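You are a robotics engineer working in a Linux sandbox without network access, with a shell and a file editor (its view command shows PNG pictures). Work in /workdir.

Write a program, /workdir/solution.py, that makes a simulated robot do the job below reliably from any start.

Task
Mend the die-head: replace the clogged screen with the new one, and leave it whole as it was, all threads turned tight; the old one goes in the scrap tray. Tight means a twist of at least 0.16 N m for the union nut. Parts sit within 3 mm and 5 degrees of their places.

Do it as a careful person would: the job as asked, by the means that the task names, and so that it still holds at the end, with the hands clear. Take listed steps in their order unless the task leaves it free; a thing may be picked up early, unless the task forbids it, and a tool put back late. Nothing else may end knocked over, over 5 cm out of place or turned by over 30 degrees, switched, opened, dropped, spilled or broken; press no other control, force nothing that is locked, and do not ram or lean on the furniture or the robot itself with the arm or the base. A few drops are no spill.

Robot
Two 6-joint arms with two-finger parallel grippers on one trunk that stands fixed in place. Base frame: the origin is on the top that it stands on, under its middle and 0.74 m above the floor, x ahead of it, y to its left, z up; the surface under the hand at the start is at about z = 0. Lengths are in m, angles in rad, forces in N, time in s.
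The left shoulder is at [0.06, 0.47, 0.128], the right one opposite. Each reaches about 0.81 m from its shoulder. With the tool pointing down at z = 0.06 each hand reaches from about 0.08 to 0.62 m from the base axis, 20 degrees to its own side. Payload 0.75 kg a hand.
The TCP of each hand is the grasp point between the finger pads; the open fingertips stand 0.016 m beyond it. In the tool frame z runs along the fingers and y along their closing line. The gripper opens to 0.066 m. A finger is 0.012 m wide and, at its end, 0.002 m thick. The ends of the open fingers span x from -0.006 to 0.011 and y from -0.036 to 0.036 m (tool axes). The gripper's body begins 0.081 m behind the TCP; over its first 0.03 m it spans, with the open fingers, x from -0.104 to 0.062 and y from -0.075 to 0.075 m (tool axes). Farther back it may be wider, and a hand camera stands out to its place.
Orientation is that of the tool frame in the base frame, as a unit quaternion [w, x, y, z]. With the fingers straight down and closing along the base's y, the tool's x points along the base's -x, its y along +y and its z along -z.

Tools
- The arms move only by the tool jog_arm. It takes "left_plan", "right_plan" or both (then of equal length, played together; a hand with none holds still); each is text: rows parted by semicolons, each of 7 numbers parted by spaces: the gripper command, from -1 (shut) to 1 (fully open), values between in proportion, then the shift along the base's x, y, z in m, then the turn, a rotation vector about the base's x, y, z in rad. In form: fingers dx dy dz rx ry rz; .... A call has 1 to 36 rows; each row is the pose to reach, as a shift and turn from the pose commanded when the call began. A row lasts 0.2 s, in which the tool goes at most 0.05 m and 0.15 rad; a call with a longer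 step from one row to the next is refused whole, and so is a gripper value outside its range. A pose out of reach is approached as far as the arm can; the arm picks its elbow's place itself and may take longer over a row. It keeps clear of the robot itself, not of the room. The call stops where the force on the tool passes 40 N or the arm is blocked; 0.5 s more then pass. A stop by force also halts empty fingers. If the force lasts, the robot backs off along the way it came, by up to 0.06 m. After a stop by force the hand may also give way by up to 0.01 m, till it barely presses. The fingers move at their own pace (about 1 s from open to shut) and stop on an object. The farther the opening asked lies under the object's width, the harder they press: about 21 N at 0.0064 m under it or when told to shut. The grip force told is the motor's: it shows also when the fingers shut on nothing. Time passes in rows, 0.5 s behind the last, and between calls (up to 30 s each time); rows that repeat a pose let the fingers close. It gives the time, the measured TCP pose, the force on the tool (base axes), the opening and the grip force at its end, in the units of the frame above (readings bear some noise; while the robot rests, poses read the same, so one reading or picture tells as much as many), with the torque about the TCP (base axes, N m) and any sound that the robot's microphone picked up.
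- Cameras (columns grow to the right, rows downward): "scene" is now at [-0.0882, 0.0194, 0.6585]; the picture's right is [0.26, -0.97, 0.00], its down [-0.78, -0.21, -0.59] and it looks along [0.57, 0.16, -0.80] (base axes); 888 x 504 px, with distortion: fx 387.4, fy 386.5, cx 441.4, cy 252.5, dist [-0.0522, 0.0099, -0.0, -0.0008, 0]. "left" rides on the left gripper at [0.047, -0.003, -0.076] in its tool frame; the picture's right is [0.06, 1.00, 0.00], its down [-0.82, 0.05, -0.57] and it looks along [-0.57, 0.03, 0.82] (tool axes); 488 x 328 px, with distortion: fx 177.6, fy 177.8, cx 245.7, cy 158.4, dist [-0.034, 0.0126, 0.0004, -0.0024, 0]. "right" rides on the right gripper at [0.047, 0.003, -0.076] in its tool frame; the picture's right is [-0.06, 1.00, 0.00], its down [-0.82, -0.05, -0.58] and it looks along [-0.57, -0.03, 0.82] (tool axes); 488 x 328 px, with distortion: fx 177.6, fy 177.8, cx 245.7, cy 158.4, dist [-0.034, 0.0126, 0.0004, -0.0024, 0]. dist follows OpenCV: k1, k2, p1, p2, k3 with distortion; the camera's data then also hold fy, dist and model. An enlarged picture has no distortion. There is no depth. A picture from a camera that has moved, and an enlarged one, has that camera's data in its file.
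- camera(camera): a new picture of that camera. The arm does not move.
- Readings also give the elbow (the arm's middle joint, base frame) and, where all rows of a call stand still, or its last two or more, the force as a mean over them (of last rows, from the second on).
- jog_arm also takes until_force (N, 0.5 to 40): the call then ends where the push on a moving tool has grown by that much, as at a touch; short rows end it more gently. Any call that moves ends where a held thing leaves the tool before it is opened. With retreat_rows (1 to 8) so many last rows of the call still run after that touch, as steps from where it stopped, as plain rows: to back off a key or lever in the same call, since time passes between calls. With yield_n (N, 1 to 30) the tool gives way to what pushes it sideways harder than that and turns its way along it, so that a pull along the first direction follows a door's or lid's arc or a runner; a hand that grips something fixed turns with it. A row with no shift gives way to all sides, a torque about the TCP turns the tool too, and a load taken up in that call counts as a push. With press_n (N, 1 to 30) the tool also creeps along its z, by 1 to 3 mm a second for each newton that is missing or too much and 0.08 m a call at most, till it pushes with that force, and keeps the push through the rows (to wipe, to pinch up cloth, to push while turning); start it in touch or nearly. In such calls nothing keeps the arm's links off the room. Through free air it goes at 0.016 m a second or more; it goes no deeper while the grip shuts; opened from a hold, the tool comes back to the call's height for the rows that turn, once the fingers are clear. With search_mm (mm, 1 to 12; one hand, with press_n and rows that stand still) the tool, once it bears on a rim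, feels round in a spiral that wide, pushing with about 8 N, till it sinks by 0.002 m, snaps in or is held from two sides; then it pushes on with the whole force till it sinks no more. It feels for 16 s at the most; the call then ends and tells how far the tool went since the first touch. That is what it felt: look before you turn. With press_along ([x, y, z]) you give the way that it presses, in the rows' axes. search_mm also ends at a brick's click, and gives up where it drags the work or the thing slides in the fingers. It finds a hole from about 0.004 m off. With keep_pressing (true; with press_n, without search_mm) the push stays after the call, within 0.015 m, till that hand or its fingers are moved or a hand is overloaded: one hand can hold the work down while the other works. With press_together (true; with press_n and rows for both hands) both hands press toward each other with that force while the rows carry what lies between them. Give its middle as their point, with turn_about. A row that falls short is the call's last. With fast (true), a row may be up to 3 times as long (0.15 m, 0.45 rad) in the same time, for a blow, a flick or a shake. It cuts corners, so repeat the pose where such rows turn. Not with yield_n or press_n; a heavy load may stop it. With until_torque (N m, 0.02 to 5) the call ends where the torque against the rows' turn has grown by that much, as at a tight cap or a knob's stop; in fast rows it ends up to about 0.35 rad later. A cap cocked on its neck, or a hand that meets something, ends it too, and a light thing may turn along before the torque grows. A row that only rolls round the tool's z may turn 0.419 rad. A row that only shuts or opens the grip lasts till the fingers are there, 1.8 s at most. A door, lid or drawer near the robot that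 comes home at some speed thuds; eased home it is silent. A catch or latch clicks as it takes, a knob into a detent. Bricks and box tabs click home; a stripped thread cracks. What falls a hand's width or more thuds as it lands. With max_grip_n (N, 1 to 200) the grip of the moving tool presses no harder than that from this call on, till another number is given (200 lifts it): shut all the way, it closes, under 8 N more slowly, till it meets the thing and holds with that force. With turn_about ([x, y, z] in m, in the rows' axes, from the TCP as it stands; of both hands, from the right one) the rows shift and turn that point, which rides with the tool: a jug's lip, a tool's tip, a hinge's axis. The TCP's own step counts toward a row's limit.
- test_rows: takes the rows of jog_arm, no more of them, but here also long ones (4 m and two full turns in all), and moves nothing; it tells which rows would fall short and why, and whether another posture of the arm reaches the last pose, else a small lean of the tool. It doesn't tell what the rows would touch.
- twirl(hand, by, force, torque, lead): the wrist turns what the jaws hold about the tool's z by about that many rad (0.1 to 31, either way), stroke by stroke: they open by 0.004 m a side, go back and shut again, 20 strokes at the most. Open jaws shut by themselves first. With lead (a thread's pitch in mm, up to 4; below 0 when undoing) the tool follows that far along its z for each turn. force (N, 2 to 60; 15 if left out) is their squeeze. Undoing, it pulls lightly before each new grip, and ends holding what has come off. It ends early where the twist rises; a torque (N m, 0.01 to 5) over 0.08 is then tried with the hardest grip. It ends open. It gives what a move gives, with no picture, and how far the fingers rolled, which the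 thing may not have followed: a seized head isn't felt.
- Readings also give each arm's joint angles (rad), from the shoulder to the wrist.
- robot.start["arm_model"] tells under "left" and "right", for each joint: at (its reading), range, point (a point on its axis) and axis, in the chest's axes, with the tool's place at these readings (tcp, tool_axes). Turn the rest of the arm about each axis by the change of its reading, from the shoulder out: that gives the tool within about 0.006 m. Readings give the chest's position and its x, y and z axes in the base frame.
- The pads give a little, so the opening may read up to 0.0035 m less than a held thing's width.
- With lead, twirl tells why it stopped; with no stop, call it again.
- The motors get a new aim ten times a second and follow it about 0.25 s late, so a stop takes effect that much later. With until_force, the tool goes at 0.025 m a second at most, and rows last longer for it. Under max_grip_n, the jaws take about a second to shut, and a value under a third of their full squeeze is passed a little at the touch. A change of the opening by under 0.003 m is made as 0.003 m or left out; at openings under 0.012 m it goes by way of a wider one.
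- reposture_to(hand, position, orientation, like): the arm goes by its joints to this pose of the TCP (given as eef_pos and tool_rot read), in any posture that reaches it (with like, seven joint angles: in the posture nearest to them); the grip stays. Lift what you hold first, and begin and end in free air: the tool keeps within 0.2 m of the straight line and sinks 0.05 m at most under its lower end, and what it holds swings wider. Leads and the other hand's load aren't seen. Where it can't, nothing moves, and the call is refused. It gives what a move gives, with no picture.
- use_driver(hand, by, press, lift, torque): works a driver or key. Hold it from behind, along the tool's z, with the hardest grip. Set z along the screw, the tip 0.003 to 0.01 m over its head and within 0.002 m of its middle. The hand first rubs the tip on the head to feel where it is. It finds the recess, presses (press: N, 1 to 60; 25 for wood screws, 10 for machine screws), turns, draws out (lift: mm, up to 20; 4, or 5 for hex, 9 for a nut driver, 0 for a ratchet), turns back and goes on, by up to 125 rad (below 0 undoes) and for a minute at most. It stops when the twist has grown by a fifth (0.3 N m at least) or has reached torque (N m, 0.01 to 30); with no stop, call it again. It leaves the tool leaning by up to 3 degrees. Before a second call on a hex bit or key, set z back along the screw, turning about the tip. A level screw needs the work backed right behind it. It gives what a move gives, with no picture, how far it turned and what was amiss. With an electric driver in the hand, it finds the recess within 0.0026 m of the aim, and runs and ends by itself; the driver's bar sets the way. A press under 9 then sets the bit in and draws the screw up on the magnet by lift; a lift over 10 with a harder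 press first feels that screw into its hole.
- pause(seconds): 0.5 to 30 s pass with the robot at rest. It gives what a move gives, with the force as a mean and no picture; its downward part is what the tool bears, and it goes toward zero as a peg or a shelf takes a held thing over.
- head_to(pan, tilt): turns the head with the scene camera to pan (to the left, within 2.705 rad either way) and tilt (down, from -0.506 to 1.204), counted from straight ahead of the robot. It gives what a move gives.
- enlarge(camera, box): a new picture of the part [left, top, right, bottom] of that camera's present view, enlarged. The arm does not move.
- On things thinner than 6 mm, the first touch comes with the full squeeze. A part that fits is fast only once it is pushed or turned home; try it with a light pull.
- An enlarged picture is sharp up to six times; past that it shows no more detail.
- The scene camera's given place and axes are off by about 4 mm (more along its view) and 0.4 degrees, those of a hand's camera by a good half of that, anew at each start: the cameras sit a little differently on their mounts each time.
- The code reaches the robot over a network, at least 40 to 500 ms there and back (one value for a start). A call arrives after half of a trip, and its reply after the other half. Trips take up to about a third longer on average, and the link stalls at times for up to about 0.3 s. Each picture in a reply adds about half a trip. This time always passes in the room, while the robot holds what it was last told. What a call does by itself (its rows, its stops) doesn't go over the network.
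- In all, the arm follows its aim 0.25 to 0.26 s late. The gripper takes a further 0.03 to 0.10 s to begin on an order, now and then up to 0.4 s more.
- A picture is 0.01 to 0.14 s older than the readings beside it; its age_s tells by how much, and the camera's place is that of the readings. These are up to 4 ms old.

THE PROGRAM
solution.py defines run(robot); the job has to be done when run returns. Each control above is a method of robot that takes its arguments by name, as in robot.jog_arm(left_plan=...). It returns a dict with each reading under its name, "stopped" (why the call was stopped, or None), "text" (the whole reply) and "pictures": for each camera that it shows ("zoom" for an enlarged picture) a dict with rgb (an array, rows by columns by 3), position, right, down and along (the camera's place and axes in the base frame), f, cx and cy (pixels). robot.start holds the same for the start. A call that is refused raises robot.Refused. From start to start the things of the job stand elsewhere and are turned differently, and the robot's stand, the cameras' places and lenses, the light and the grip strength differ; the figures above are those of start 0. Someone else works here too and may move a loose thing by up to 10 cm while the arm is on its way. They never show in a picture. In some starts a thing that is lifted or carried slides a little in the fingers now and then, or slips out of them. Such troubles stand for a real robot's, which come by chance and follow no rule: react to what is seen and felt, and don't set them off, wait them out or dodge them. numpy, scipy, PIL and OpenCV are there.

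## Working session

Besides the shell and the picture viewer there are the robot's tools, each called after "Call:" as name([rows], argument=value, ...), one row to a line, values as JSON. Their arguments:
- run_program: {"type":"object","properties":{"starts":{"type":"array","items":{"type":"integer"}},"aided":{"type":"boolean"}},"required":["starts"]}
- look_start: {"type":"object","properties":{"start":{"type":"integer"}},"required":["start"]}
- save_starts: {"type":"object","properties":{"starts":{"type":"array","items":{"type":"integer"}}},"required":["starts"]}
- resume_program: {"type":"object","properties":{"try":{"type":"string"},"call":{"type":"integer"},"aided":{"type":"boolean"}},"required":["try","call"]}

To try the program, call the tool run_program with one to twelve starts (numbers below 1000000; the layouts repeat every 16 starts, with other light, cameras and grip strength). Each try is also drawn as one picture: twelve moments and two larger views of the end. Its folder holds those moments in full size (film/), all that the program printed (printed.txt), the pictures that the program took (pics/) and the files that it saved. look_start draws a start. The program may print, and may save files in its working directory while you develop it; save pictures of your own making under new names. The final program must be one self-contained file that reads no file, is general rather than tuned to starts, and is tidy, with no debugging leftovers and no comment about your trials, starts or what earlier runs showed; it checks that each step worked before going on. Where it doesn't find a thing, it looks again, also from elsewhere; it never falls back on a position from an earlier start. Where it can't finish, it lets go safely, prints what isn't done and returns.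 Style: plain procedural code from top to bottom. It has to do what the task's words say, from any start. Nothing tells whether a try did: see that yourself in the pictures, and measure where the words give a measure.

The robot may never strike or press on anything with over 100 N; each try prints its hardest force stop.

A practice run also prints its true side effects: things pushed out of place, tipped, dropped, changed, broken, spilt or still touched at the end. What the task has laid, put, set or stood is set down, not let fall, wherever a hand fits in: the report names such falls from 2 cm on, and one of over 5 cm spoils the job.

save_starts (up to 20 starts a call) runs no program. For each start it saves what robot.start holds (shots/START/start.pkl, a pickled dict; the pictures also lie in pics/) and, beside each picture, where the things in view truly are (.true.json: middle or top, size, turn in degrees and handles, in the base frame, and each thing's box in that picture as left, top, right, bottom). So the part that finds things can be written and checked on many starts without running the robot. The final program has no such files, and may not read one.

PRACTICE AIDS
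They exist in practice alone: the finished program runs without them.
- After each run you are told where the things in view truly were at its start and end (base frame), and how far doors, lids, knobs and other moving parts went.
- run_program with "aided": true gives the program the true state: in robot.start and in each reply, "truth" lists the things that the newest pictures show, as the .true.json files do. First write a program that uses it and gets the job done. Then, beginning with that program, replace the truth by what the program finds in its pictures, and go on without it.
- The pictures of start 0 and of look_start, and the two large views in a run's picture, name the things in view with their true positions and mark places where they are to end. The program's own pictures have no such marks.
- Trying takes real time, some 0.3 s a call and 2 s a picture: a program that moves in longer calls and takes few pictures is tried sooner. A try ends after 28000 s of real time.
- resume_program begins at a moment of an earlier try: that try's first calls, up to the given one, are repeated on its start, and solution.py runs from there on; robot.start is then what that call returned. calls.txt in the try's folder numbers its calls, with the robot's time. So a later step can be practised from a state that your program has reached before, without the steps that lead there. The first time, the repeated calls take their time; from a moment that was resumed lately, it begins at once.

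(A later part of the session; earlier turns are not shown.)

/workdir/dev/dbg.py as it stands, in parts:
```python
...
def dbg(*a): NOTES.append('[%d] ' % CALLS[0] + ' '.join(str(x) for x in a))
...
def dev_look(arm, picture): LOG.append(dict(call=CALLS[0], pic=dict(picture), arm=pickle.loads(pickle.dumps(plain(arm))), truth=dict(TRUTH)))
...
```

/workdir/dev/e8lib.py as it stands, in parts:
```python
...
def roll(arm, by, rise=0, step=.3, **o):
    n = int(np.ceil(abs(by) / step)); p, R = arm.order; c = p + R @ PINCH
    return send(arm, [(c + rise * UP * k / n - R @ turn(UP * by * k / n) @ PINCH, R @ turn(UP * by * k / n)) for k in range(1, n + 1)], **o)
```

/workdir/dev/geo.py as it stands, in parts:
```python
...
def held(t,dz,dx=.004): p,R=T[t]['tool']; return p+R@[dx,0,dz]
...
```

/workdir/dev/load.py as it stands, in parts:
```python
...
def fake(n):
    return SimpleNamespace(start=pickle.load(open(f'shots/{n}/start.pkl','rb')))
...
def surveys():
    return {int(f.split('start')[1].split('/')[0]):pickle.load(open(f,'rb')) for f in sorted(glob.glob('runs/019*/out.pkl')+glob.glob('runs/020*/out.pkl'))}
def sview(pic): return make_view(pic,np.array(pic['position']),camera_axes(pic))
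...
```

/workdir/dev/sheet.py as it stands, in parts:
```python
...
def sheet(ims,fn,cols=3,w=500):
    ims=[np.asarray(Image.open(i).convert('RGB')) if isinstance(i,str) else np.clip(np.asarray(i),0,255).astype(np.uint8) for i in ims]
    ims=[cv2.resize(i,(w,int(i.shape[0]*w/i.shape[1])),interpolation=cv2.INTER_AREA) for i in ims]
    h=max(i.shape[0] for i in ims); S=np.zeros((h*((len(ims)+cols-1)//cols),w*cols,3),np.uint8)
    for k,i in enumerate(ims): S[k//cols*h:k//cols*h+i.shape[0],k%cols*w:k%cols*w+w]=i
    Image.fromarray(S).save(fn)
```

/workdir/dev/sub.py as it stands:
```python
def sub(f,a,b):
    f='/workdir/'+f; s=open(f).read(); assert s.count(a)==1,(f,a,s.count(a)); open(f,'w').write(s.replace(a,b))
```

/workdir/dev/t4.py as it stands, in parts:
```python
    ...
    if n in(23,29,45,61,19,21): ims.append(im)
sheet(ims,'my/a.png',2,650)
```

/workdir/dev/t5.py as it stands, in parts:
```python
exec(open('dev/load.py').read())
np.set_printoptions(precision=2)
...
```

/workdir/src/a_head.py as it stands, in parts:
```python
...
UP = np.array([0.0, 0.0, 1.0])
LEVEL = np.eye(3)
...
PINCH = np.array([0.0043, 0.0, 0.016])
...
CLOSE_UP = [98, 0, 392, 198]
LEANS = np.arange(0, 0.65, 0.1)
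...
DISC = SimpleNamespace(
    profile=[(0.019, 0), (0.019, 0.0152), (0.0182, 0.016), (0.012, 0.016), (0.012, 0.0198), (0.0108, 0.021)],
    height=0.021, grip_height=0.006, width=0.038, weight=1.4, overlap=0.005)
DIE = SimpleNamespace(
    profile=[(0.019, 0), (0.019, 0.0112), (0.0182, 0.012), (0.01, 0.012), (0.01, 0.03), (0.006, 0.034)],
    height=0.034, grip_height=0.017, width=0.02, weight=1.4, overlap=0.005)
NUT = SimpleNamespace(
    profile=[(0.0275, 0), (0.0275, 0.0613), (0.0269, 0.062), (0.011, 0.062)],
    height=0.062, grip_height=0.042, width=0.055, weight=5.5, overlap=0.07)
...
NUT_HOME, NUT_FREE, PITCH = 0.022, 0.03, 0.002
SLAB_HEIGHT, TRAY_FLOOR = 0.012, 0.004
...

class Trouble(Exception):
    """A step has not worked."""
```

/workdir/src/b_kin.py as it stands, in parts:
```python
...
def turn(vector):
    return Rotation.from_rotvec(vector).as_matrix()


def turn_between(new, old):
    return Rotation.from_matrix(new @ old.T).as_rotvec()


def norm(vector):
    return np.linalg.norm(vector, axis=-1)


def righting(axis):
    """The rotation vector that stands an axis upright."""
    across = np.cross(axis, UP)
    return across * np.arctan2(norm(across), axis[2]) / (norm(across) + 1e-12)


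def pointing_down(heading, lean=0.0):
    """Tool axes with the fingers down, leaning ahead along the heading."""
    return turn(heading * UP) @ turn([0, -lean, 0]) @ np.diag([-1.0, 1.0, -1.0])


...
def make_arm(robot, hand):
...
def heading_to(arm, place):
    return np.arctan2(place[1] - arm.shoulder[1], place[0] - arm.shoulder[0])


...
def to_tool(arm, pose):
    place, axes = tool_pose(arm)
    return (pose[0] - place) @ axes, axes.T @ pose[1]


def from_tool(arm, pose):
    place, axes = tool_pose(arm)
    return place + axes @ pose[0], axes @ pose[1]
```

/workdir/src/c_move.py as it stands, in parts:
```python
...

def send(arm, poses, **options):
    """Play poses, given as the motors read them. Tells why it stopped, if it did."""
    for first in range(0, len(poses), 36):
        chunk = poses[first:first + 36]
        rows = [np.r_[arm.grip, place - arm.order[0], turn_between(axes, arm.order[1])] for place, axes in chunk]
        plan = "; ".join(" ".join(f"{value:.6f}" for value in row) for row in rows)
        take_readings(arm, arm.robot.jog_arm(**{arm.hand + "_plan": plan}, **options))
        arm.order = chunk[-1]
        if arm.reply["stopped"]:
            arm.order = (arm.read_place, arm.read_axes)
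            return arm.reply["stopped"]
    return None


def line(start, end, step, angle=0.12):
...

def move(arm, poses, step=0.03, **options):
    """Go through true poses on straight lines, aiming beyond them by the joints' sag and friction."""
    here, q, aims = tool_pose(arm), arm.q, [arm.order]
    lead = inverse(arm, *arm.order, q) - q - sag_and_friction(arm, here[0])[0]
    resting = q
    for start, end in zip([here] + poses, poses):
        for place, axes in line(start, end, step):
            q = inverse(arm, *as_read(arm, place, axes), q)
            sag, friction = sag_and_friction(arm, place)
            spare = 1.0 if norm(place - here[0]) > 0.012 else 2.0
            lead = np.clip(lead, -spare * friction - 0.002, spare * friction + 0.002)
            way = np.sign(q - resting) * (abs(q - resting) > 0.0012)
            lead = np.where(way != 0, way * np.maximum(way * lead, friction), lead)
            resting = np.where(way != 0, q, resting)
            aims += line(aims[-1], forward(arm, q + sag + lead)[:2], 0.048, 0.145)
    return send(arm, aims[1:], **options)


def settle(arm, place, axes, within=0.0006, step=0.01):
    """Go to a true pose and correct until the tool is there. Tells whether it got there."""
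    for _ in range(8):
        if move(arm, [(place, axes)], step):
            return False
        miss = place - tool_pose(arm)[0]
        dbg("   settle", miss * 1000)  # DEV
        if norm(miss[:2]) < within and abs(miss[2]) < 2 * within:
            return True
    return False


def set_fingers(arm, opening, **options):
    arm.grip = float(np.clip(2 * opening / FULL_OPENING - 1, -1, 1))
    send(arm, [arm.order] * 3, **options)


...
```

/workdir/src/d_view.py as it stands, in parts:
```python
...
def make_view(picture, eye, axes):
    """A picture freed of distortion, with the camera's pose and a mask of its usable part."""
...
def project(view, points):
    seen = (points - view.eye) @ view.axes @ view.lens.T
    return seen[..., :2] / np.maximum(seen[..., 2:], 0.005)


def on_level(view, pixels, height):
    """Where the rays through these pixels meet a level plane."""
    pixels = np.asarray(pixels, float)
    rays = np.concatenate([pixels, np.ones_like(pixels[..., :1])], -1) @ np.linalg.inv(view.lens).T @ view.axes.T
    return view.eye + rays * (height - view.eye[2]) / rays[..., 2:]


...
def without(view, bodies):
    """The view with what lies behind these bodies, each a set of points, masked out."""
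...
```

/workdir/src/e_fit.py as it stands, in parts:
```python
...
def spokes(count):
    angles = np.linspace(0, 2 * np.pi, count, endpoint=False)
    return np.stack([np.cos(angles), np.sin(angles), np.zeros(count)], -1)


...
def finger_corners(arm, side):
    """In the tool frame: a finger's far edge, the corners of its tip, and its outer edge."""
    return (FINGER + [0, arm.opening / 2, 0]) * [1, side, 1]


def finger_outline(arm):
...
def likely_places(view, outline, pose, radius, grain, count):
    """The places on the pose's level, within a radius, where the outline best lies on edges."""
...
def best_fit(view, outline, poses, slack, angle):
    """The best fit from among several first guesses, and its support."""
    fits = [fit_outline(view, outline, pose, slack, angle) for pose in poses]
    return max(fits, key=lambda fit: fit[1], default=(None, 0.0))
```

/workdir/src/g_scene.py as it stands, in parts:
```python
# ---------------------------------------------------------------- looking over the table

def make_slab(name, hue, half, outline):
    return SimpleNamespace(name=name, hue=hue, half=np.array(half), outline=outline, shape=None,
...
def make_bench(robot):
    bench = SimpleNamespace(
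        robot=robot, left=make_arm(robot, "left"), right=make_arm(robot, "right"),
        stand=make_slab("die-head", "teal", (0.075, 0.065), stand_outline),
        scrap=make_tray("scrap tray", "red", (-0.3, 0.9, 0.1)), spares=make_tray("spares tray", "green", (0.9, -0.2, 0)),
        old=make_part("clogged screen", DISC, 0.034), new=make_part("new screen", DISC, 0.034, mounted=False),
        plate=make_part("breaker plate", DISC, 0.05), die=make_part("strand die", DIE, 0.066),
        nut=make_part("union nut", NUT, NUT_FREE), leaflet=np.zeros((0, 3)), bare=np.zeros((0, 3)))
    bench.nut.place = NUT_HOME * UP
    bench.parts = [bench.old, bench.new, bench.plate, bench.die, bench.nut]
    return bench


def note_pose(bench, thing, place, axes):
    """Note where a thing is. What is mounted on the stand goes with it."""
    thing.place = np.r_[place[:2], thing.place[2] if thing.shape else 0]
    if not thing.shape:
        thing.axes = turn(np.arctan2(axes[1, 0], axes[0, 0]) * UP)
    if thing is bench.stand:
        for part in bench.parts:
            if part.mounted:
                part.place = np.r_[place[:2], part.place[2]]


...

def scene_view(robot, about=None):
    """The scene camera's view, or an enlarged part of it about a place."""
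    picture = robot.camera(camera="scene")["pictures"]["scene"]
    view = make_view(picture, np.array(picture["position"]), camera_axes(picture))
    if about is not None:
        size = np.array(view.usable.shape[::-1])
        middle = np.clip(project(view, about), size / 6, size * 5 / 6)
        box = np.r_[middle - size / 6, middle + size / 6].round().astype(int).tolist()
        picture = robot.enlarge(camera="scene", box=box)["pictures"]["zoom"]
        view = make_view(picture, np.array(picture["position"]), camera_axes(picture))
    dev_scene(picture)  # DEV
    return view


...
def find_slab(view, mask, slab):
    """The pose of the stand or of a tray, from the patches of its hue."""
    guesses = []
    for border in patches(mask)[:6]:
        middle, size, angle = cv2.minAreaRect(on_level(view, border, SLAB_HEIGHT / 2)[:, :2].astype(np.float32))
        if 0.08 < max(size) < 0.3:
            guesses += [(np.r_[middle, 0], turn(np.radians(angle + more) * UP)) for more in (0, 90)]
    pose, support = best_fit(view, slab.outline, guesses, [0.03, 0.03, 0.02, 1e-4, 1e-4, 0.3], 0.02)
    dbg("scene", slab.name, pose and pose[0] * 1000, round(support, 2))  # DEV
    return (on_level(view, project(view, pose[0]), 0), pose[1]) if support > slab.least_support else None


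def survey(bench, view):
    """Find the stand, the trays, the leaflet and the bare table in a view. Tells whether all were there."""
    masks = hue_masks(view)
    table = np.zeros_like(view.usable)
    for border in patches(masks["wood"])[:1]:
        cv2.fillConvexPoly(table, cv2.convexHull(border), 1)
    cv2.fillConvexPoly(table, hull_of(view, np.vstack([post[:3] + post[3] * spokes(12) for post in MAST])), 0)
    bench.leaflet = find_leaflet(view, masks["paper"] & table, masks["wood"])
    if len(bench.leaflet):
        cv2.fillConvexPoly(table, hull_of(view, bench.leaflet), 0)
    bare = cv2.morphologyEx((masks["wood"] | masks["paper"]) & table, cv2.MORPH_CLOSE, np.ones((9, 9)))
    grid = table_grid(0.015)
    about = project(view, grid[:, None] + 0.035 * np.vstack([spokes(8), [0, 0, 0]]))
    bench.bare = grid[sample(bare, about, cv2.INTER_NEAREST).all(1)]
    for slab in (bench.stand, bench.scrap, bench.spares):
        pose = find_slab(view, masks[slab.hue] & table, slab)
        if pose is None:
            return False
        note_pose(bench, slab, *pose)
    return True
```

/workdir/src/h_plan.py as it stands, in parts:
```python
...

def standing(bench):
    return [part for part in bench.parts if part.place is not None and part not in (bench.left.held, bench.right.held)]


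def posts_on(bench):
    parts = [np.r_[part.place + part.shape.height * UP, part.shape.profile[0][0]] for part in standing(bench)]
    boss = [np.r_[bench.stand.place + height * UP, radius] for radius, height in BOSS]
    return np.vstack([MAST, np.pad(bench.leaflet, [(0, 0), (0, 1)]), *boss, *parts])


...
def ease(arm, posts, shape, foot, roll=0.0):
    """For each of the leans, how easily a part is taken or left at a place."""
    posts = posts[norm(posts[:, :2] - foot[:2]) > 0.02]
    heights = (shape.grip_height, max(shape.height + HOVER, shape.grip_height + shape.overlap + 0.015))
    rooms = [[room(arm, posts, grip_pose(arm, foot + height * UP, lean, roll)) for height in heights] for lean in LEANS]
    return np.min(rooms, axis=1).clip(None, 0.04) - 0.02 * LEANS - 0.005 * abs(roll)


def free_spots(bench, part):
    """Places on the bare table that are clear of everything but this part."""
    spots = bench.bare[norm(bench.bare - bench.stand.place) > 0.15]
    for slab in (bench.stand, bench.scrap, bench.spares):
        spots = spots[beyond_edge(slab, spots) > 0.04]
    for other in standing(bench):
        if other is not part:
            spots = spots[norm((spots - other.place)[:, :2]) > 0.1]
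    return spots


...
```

```bash
cd /workdir && python - <<'E'
exec(open('/workdir/dev/sub.py').read())
sub('src/a_head.py','''class Trouble(Exception):
    """A step has not worked."""
''','''class Mishap(Exception):
    """An attempt has not worked, and is worth making again."""


class Trouble(Exception):
    """A step cannot be done."""
''')
sub('src/c_move.py','''def send(arm, poses, **options):
    """Play poses, given as the motors read them. Tells why it stopped, if it did."""''','''def send(arm, poses):
    """Play poses, given as the motors read them."""''')
sub('src/c_move.py','''plan}, **options))
        arm.order = chunk[-1]
        if arm.reply["stopped"]:
            arm.order = (arm.read_place, arm.read_axes)
            return arm.reply["stopped"]
    return None
''','''plan}))
        arm.order = chunk[-1]
        if arm.reply["stopped"]:
            raise Mishap(arm.reply["stopped"])
        if arm.held and arm.opening < 0.008:
            raise Mishap(f"the {arm.held.name} is not in the hand")
''')
sub('src/c_move.py','step=0.03, **options):','step=0.03):')
sub('src/c_move.py','    return send(arm, aims[1:], **options)','    send(arm, aims[1:])')
sub('src/c_move.py','''    """Go to a true pose and correct until the tool is there. Tells whether it got there."""
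    for _ in range(8):
        if move(arm, [(place, axes)], step):
            return False
''','''    """Go to a true pose and correct until the tool is there."""
    for _ in range(6):
        move(arm, [(place, axes)], step)
''')
sub('src/c_move.py','''            return True
    return False


def set_fingers(arm, opening, **options):''','''            break


def set_fingers(arm, opening):''')
sub('src/c_move.py','[arm.order] * 3, **options)','[arm.order] * 3)')
s=open('src/g_scene.py').read()
i=s.index('def scene_view')
open('src/f_bench.py','w').write('''# ---------------------------------------------------------------- the things on the bench

def make_slab(name, hue, half, outline):
    return SimpleNamespace(name=name, hue=hue, half=np.array(half), outline=outline, place=None, axes=LEVEL)


def make_tray(name, hue, cue):
    return make_slab(name, hue, (0.08, 0.1), partial(slab_outline, (0.08, 0.1), 0.0005, cue))


def make_part(name, shape, seat, mounted=True):
    return SimpleNamespace(name=name, shape=shape, seat=seat, mounted=mounted, outline=partial(part_outline, shape),
                           place=seat * UP if mounted else None, axes=LEVEL)


def make_bench(robot):
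    bench = SimpleNamespace(
        robot=robot, left=make_arm(robot, "left"), right=make_arm(robot, "right"),
        stand=make_slab("die-head", "teal", (0.075, 0.065), stand_outline),
        scrap=make_tray("scrap tray", "red", (-0.3, 0.9, 0.1)), spares=make_tray("spares tray", "green", (0.9, -0.2, 0)),
        old=make_part("clogged screen", DISC, 0.034), new=make_part("new screen", DISC, 0.034, mounted=False),
        plate=make_part("breaker plate", DISC, 0.05), die=make_part("strand die", DIE, 0.066),
        nut=make_part("union nut", NUT, NUT_FREE), leaflet=np.zeros((0, 3)), bare=np.zeros((0, 3)))
    bench.nut.place = NUT_HOME * UP
    bench.arms = [bench.left, bench.right]
    bench.slabs = [bench.stand, bench.scrap, bench.spares]
    bench.parts = [bench.old, bench.new, bench.plate, bench.die, bench.nut]
    return bench


def standing(bench):
    """The parts whose places are known and that are not in a hand."""
    return [part for part in bench.parts if part.place is not None and all(arm.held is not part for arm in bench.arms)]


def note_slab(bench, slab, place, axes):
    """Note where the stand or a tray is. What is mounted on the stand goes with it."""
    slab.place, slab.axes = place * [1, 1, 0], turn(np.arctan2(axes[1, 0], axes[0, 0]) * UP)
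    for part in bench.parts:
        if part.mounted and slab is bench.stand:
            part.place = np.r_[place[:2], part.place[2]]


def beyond_edge(slab, places):
    """How far places lie outside a slab's edge; below zero inside it."""
    return (abs((places - slab.place) @ slab.axes)[..., :2] - slab.half).max(-1)


def ground(bench, place):
    """The height of what a part would stand on at this place."""
    if beyond_edge(bench.stand, place) < 0:
        return SLAB_HEIGHT
    return TRAY_FLOOR if min(beyond_edge(tray, place) for tray in (bench.scrap, bench.spares)) < 0 else 0.0


def is_vacant(bench, part, place):
    """Whether something seen at this place may be this part, and not another thing."""
    others = [other.place for other in standing(bench) if other is not part] + [bench.stand.place]
    return norm((others - place)[:, :2]).min() > 0.028


def rims(shape, pose):
    return pose[0] + np.vstack([radius * spokes(16) + height * UP for radius, height in shape.profile]) @ pose[1].T


''')
s='# ---------------------------------------------------------------- looking over the table\n\n'+s[i:]
s=s.replace('for slab in (bench.stand, bench.scrap, bench.spares):','for slab in bench.slabs:').replace('note_pose(','note_slab(')
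s+='''def spot_part(bench, part, about, radius):
    """Find a loose part with the scene camera. Tells whether it was there."""
    view = scene_view(bench.robot, about)
    places = likely_places(view, part.outline, (np.r_[about[:2], TRAY_FLOOR], LEVEL), radius, 0.0015, 12)
    guesses = [(place, LEVEL) for place in places if is_vacant(bench, part, place)]
    pose, support = best_fit(view, part.outline, guesses, [0.005, 0.005, 1e-4, 0.01, 0.01, 1e-4], 0.004)
    dbg("spot", part.name, pose and pose[0] * 1000, round(support, 2))  # DEV
    if support > 0.5:
        part.place, part.axes = on_level(view, project(view, pose[0]), ground(bench, pose[0])), LEVEL
    return support > 0.5


'''
open('src/g_scene.py','w').write(s)
E
rm src/f_sight.py
cat > src/g_sight.py <<'E'
# ---------------------------------------------------------------- looking with a hand's camera

def look(arm, box=CLOSE_UP):
    """A view in the tool frame."""
    if box is None:
        picture = arm.robot.camera(camera=arm.hand)["pictures"][arm.hand]
    else:
        picture = arm.robot.enlarge(camera=arm.hand, box=box)["pictures"]["zoom"]
    dev_look(arm, picture)  # DEV
    return make_view(picture, arm.eye, arm.eye_axes)


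def past_the_hand(arm, view):
    """The view with the fingers and what they hold masked out."""
    bodies = [rims(arm.held.shape, arm.hold)] if arm.held else []
    for side in (-1, 1):
        rays = finger_corners(arm, side) - view.eye
        rays /= rays @ view.axes[:, 2:]
        rays[[0, -1]] += 8 * (rays[[0, -1]] - rays[[1, -2]])
        bodies.append(view.eye + rays)
    return without(view, bodies)


def sight_fingers(arm):
    """Find where the camera truly sits from the fingers in its picture."""
    rows = finger_outline(arm)
    guesses = [(np.array([x, y, 0]), LEVEL) for x in (-0.005, 0, 0.005) for y in (-0.005, 0, 0.005)]
    pose, support = best_fit(look(arm), lambda eye: rows, guesses, [0.01] * 3 + [1e-5] * 3, 0.08)
    dbg("fingers", arm.hand, pose[0] * 1000, round(support, 2))  # DEV
    if support > 0.6:
        arm.eye = arm.eye - pose[0]
    return support > 0.6


def level_by(arm, pose, height):
    """Correct the hand's tilt and height by a thing that is seen to stand flat at a known height."""
    waist = turn(heading_to(arm, arm.read_place) * UP)
    correction = turn(righting(from_tool(arm, pose)[1][:, 2]) @ waist)
    arm.twist, arm.doubt = turn_between(correction @ turn(arm.twist), LEVEL), max(0.005, arm.doubt / 3)
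    arm.rise += height - from_tool(arm, pose)[0][2]


def sight_slab(bench, arm, view, slab, radius=0.015):
    """Find the stand or a tray near where it was last seen. Tells whether it was there."""
    parts = [rims(part.shape, to_tool(arm, (part.place, part.axes))) for part in standing(bench)]
    view = without(past_the_hand(arm, view), [points for points in parts if ((points - view.eye) @ view.axes[:, 2]).min() > 0.02])
    pose = to_tool(arm, (slab.place, slab.axes))
    guesses = [pose] + [(place, pose[1]) for place in likely_places(view, slab.outline, pose, radius, 0.004, 3)]
    pose, support = best_fit(view, slab.outline, guesses, [0.02, 0.02, 0.005] + [arm.doubt] * 2 + [0.1], 0.06)
    if support < 0.65:
        dbg("no slab", slab.name, support)  # DEV
        return False
    level_by(arm, pose, 0)
    note_slab(bench, slab, *from_tool(arm, pose))
    dbg("  slab", slab.name, slab.place * 1000, "rise %.1f" % (arm.rise * 1000), np.degrees(arm.twist), round(support, 2))  # DEV
    return True


def sight_part(bench, arm, view, part, radius=0.01):
    """Find a part near where it was last seen. Tells whether it was there."""
    if part.mounted and not sight_slab(bench, arm, view, bench.stand, radius):
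        return False
    view = past_the_hand(arm, view)
    place, axes = to_tool(arm, (part.place, LEVEL))
    if part.mounted:
        places = [place + lift * axes[:, 2] for lift in (0, -0.002, 0.002, 0.005)]
    else:
        places = [each for each in likely_places(view, part.outline, (place, axes), radius, 0.0015, 6)
                  if is_vacant(bench, part, from_tool(arm, (each, axes))[0])]
    slack = [0.005] * 3 + [0.03 if part.mounted else arm.doubt] * 2 + [1e-4]
    pose, support = best_fit(view, part.outline, [(each, axes) for each in places], slack, 0.02)
    if support < 0.55:
        dbg("no part", part.name, support)  # DEV
        return False
    if not part.mounted:
        level_by(arm, pose, ground(bench, from_tool(arm, pose)[0]))
    part.place, part.axes = from_tool(arm, pose)
    dbg("  part", part.name, part.place * 1000, np.degrees(part.axes[:2, 2]), "rise %.1f" % (arm.rise * 1000), np.degrees(arm.twist), round(support, 2))  # DEV
    return True


def sight_held(arm, view):
    """Find how the held part sits between the fingers, in which it may have slid or swung."""
    foot, axes = arm.hold
    guesses = [(PINCH + turn([0, swing, 0]) @ (foot - PINCH - slide * axes[:, 2]), turn([0, swing, 0]) @ axes)
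               for swing in (0, -0.1, 0.1) for slide in (0, 0.004)]
    pose, support = best_fit(view, arm.held.outline, guesses, [0.005] * 3 + [0.06, 0.06, 1e-4], 0.025)
    dbg("  held", pose[0] * 1000, np.degrees(pose[1][:2, 2]), round(support, 2), arm.opening)  # DEV
    if support < 0.4:
        raise Mishap(f"the {arm.held.name} is not seen in the hand")
    arm.hold = pose


E
python - <<'E'
exec(open('/workdir/dev/sub.py').read())
s=open('/workdir/src/h_plan.py').read()
a=s.index('def standing'); b=s.index('def posts_on'); s=s[:a]+s[b:]
s=s[:s.index('def free_spots')]+'''def pinch_spot(bench, arm, part, lean, roll):
    """Where to take a part: low down, unless the fingers have to stay above a tray's rim or the stand."""
    across = pointing_down(heading_to(arm, part.place) - roll)[:, 1]
    sweep = part.place + np.outer(np.linspace(-1, 1, 21), across) * (part.shape.width / 2 + 0.015)
    spot = part.place + part.shape.grip_height * UP
    if min(abs(beyond_edge(slab, sweep)).min() for slab in bench.slabs) < 0.007:
        spot[2] = max(spot[2], SLAB_HEIGHT + 0.002 + 0.005 * np.sin(lean))
    return spot


def ease_of_taking(bench, arm, part):
    """For each of the leans, how easily a part is taken where it stands, and with which roll."""
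    posts, rolls = posts_on(bench), np.array([0, -0.4, 0.4, -0.8, 0.8, -1.2, 1.2])
    raised = [pinch_spot(bench, arm, part, 0, roll)[2] - part.place[2] - part.shape.grip_height for roll in rolls]
    table = np.array([ease(arm, posts, part.shape, part.place, roll) - 500 * extra ** 2 for roll, extra in zip(rolls, raised)])
    return table.max(0), rolls[table.argmax(0)]


def ease_of_leaving(bench, arm, part, spots):
    """For each of the spots and leans, how easily a part is left there."""
    posts = posts_on(bench, part)
    return np.array([ease(arm, posts, part.shape, spot) for spot in spots]).reshape(-1, len(LEANS))


def away_from_parts(bench, part, spots):
    for other in standing(bench):
        if other is not part:
            spots = spots[norm((spots - other.place)[:, :2]) > 0.1]
    return spots


def table_spots(bench, part):
    """Free places on the bare table."""
    spots = bench.bare[norm(bench.bare - bench.stand.place) > 0.15]
    for slab in bench.slabs:
        spots = spots[beyond_edge(slab, spots) > 0.042]
    for arm in bench.arms:
        spots = spots[norm((spots - arm.shoulder)[:, :2]) > 0.2]
    return away_from_parts(bench, part, spots)


def parking_spots(bench, part):
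    """Free places near the stand and well within the left arm's reach, the nearest first."""
    spots = table_spots(bench, part)
    spots = spots[norm((spots - bench.left.shoulder)[:, :2]) < 0.45]
    return spots[np.argsort(norm(spots - bench.stand.place))[:120]]


def scrap_spots(bench, part):
    """Places in the scrap tray, the middle first."""
    inside = np.array([[x, y, TRAY_FLOOR] for x in np.linspace(-0.038, 0.038, 7) for y in np.linspace(-0.058, 0.058, 9)])
    return away_from_parts(bench, part, bench.scrap.place + inside[np.argsort(norm(inside))] @ bench.scrap.axes.T)


def seat_spots(bench, part):
    return np.array([bench.stand.place + part.seat * UP])


def best_way(bench, arm, part, spots, limits=1.0):
    """The easiest way for an arm to take a part and leave it at one of the spots, the earlier the better."""
    taking, rolls = ease_of_taking(bench, arm, part)
    table = np.minimum(ease_of_leaving(bench, arm, part, spots), taking).T
    table = np.minimum(table, limits) - np.linspace(0, 0.004, len(spots))
    if not len(spots):
        return SimpleNamespace(ease=-1.0)
    lean, spot = np.unravel_index(table.argmax(), table.shape)
    return SimpleNamespace(arm=arm, lean=LEANS[lean], roll=rolls[lean], spot=spots[spot], ease=table.max(), direct=True)


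def way_to_other_hand(bench, part, spots, goal):
    """The easiest way to leave a part at one of the spots where the other arm can take it."""
    giver, taker = sorted(bench.arms, key=lambda arm: -ease_of_taking(bench, arm, part)[0].max())
    detour = norm(spots - part.place) + norm(spots - goal) - norm(goal - part.place)
    spots = spots[(detour < 0.25) & (norm(spots - giver.shoulder) < 0.72) & (norm(spots - taker.shoulder) < 0.72)]
    way = best_way(bench, giver, part, spots, ease_of_leaving(bench, taker, part, spots).max(1))
    way.direct = False
    return way


def choose_way(bench, part, spots):
    """How to bring a part to one of the spots, or failing that to the arm that reaches them.

    The arms pass a part to each other over the table, and over the scrap tray's floor only
    where they have no room to meet elsewhere."""
    way = max((best_way(bench, arm, part, spots) for arm in bench.arms), key=lambda way: way.ease)
    if way.ease < 0.008 and len(spots):
        by_table, by_tray = (way_to_other_hand(bench, part, common(bench, part), spots[0]) for common in (table_spots, scrap_spots))
        relay = by_table if by_table.ease > by_tray.ease - 0.012 else by_tray
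        way = relay if relay.ease > way.ease + 0.005 else way
    if way.ease < -0.01:
        raise Trouble(f"there is no room to move the {part.name}")
    dbg("way", part.name, way.arm.hand, way.lean, way.roll, way.spot * 1000, "ease %.0f" % (way.ease * 1000), way.direct)  # DEV
    return way


'''
s=s.replace('''def posts_on(bench):
    parts = [np.r_[part.place + part.shape.height * UP, part.shape.profile[0][0]] for part in standing(bench)]''','''def posts_on(bench, but=None):
    parts = [np.r_[part.place + part.shape.height * UP, part.shape.profile[0][0]] for part in standing(bench) if part is not but]''')
open('/workdir/src/h_plan.py','w').write(s)
E
cat > dev/t6.py <<'E'
exec(open('dev/load.py').read())
S=surveys(); ims=[]
for n,o in S.items():
    b=make_bench(fake(n)); v=sview(o['scene']); survey(b,v); b.new.place=np.r_[o['truth']['new screen']['centre'][:2],.004]; b.nut.place[2]=.03
    t0=time.time(); out=[]; im=np.clip(v.rgb,0,255).astype(np.uint8).copy()
    try:
      for p,f in ((b.new,parking_spots),(b.nut,parking_spots),(b.die,parking_spots),(b.plate,parking_spots),(b.old,scrap_spots),(b.new,seat_spots),(b.plate,seat_spots),(b.die,seat_spots),(b.nut,seat_spots)):
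        for k in range(3):
            w=choose_way(b,p,f(b,p)); p.place=w.spot.copy(); p.mounted=f is seat_spots
            out.append('%s:%s%.0f/%.0f/%.0f'%(p.name[0],w.arm.hand[0].upper(),w.ease*1e3,w.lean*10,w.roll*10))
            cv2.putText(im,p.name[0],tuple((project(v,w.spot)+[-4,4]).astype(int).tolist()),0,.5,(0,0,255),1)
            if w.direct: break
    except Trouble as e: out.append(str(e))
    print(n,'%.0fs'%(time.time()-t0),' '.join(out)); ims.append(im[:430,50:650])
sheet(ims[:16],'my/a.png',4,380)
E
python dev/t6.py
```

```text
Traceback (most recent call last):
  File "/workdir/dev/t6.py", line 4, in <module>
    b=make_bench(fake(n)); v=sview(o['scene']); survey(b,v); b.new.place=np.r_[o['truth']['new screen']['centre'][:2],.004]; b.nut.place[2]=.03
                                                ~~~~~~^^^^^
  File "<string>", line 96, in survey
  File "<string>", line 78, in find_slab
AttributeError: 'types.SimpleNamespace' object has no attribute 'least_support'
```

View /workdir/my/a.png

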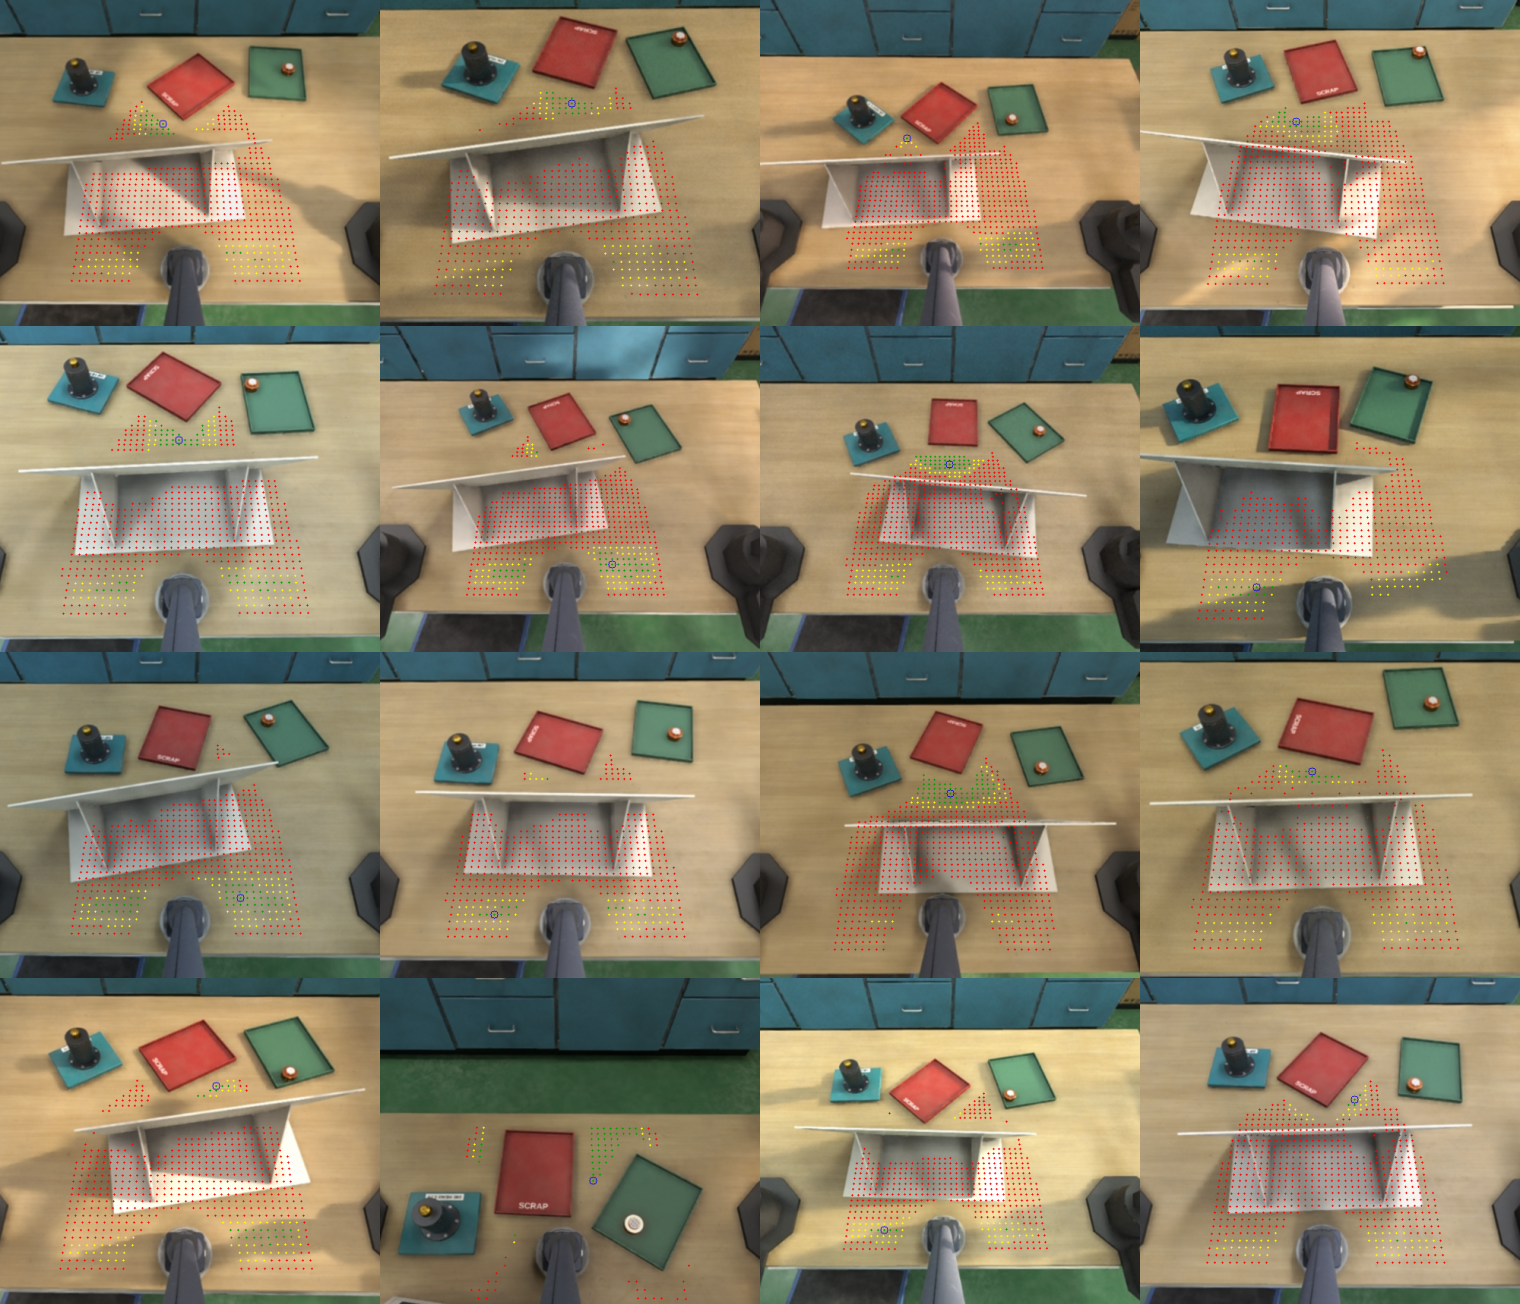

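```bash
cd /workdir && sed -i 's/slab.least_support/0.65/' src/g_scene.py && python dev/t6.py
```

```text
16 5s n:R30/4/0 n:L38/1/0 u:L40/0/0 s:L40/0/0 b:L39/0/0 c:L30/4/0 n:L34/0/12 b:L40/0/0 s:L40/0/0 u:L40/0/0
17 4s n:R29/3/-8 n:L30/4/0 u:L38/1/0 s:L40/0/0 b:L40/0/0 c:L26/5/0 n:L34/2/4 b:L40/0/0 s:L40/0/0 u:L38/1/0
18 4s n:R14/5/0 n:L33/3/0 u:L40/0/0 s:L39/0/0 b:L40/0/0 c:L18/6/0 n:L38/1/0 b:L40/0/0 s:L40/0/0 u:L40/0/0
19 5s n:R23/3/0 n:L26/5/0 u:L37/1/0 s:L38/1/0 b:L38/0/0 c:L15/6/0 n:L40/0/0 b:L38/0/0 s:L38/1/0 u:L37/1/0
20 4s n:R28/3/-8 n:L32/3/4 u:L36/2/0 s:L36/2/0 b:L38/1/0 c:L29/5/0 n:L36/1/4 b:L38/1/0 s:L36/2/0 u:L36/2/0
21 4s n:R12/6/-4 n:L38/1/0 u:L36/2/0 s:L36/2/0 b:L38/1/0 c:L27/5/0 n:L32/1/12 b:L38/1/0 s:L36/2/0 u:L36/2/0
22 5s n:R34/0/0 n:L36/2/0 u:L40/0/0 s:L40/0/0 b:L40/0/0 c:L28/4/0 n:L37/1/0 b:L40/0/0 s:L40/0/0 u:L40/0/0
23 4s n:R24/5/4 n:L31/4/0 u:L40/0/0 s:L40/0/0 b:L40/0/0 c:L10/5/0 n:L40/0/0 b:L40/0/0 s:L40/0/0 u:L40/0/0
24 4s n:R29/4/0 n:L32/4/0 u:L40/0/0 s:L40/0/0 b:L39/0/0 c:L33/2/0 n:L34/1/-4 b:L40/0/0 s:L40/0/0 u:L40/0/0
25 4s n:R31/4/0 n:L32/4/0 u:L40/0/0 s:L40/0/0 b:L40/0/0 c:L33/2/0 n:L36/0/-8 b:L40/0/0 s:L40/0/0 u:L40/0/0
26 5s n:R35/1/0 n:L38/1/0 u:L40/0/0 s:L40/0/0 b:L40/0/0 c:L30/3/0 n:L40/0/0 b:L40/0/0 s:L40/0/0 u:L40/0/0
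27 5s n:R31/3/0 n:L38/1/0 u:L40/0/0 s:L40/0/0 b:L40/0/0 c:L32/3/0 n:L40/0/0 b:L40/0/0 s:L40/0/0 u:L40/0/0
28 5s n:R20/2/0 n:L22/4/0 u:L40/0/0 s:L40/0/0 b:L39/0/0 c:L31/4/0 n:L31/0/0 b:L40/0/0 s:L40/0/0 u:L40/0/0
29 3s n:L31/4/0 u:L40/0/0 s:L40/0/0 b:L40/0/0 c:L40/0/0 n:L38/0/4 b:L40/0/0 s:L40/0/0 u:L40/0/0
30 5s n:R29/3/-8 n:L30/4/4 u:L40/0/0 s:L40/0/0 b:L40/0/0 c:L32/1/0 n:L40/0/0 b:L40/0/0 s:L40/0/0 u:L40/0/0
31 5s n:R20/0/0 n:L28/5/4 u:L40/0/0 s:L40/0/0 b:L40/0/0 c:L33/3/0 n:L38/0/-4 b:L40/0/0 s:L40/0/0 u:L40/0/0
45 3s n:L31/4/0 u:L40/0/0 s:L39/0/0 b:L39/0/0 c:L40/0/0 n:L38/0/4 b:L40/0/0 s:L40/0/0 u:L40/0/0
61 3s n:L31/4/0 u:L40/0/0 s:L39/0/0 b:L39/0/0 c:L40/0/0 n:L40/0/0 b:L40/0/0 s:L40/0/0 u:L40/0/0
```

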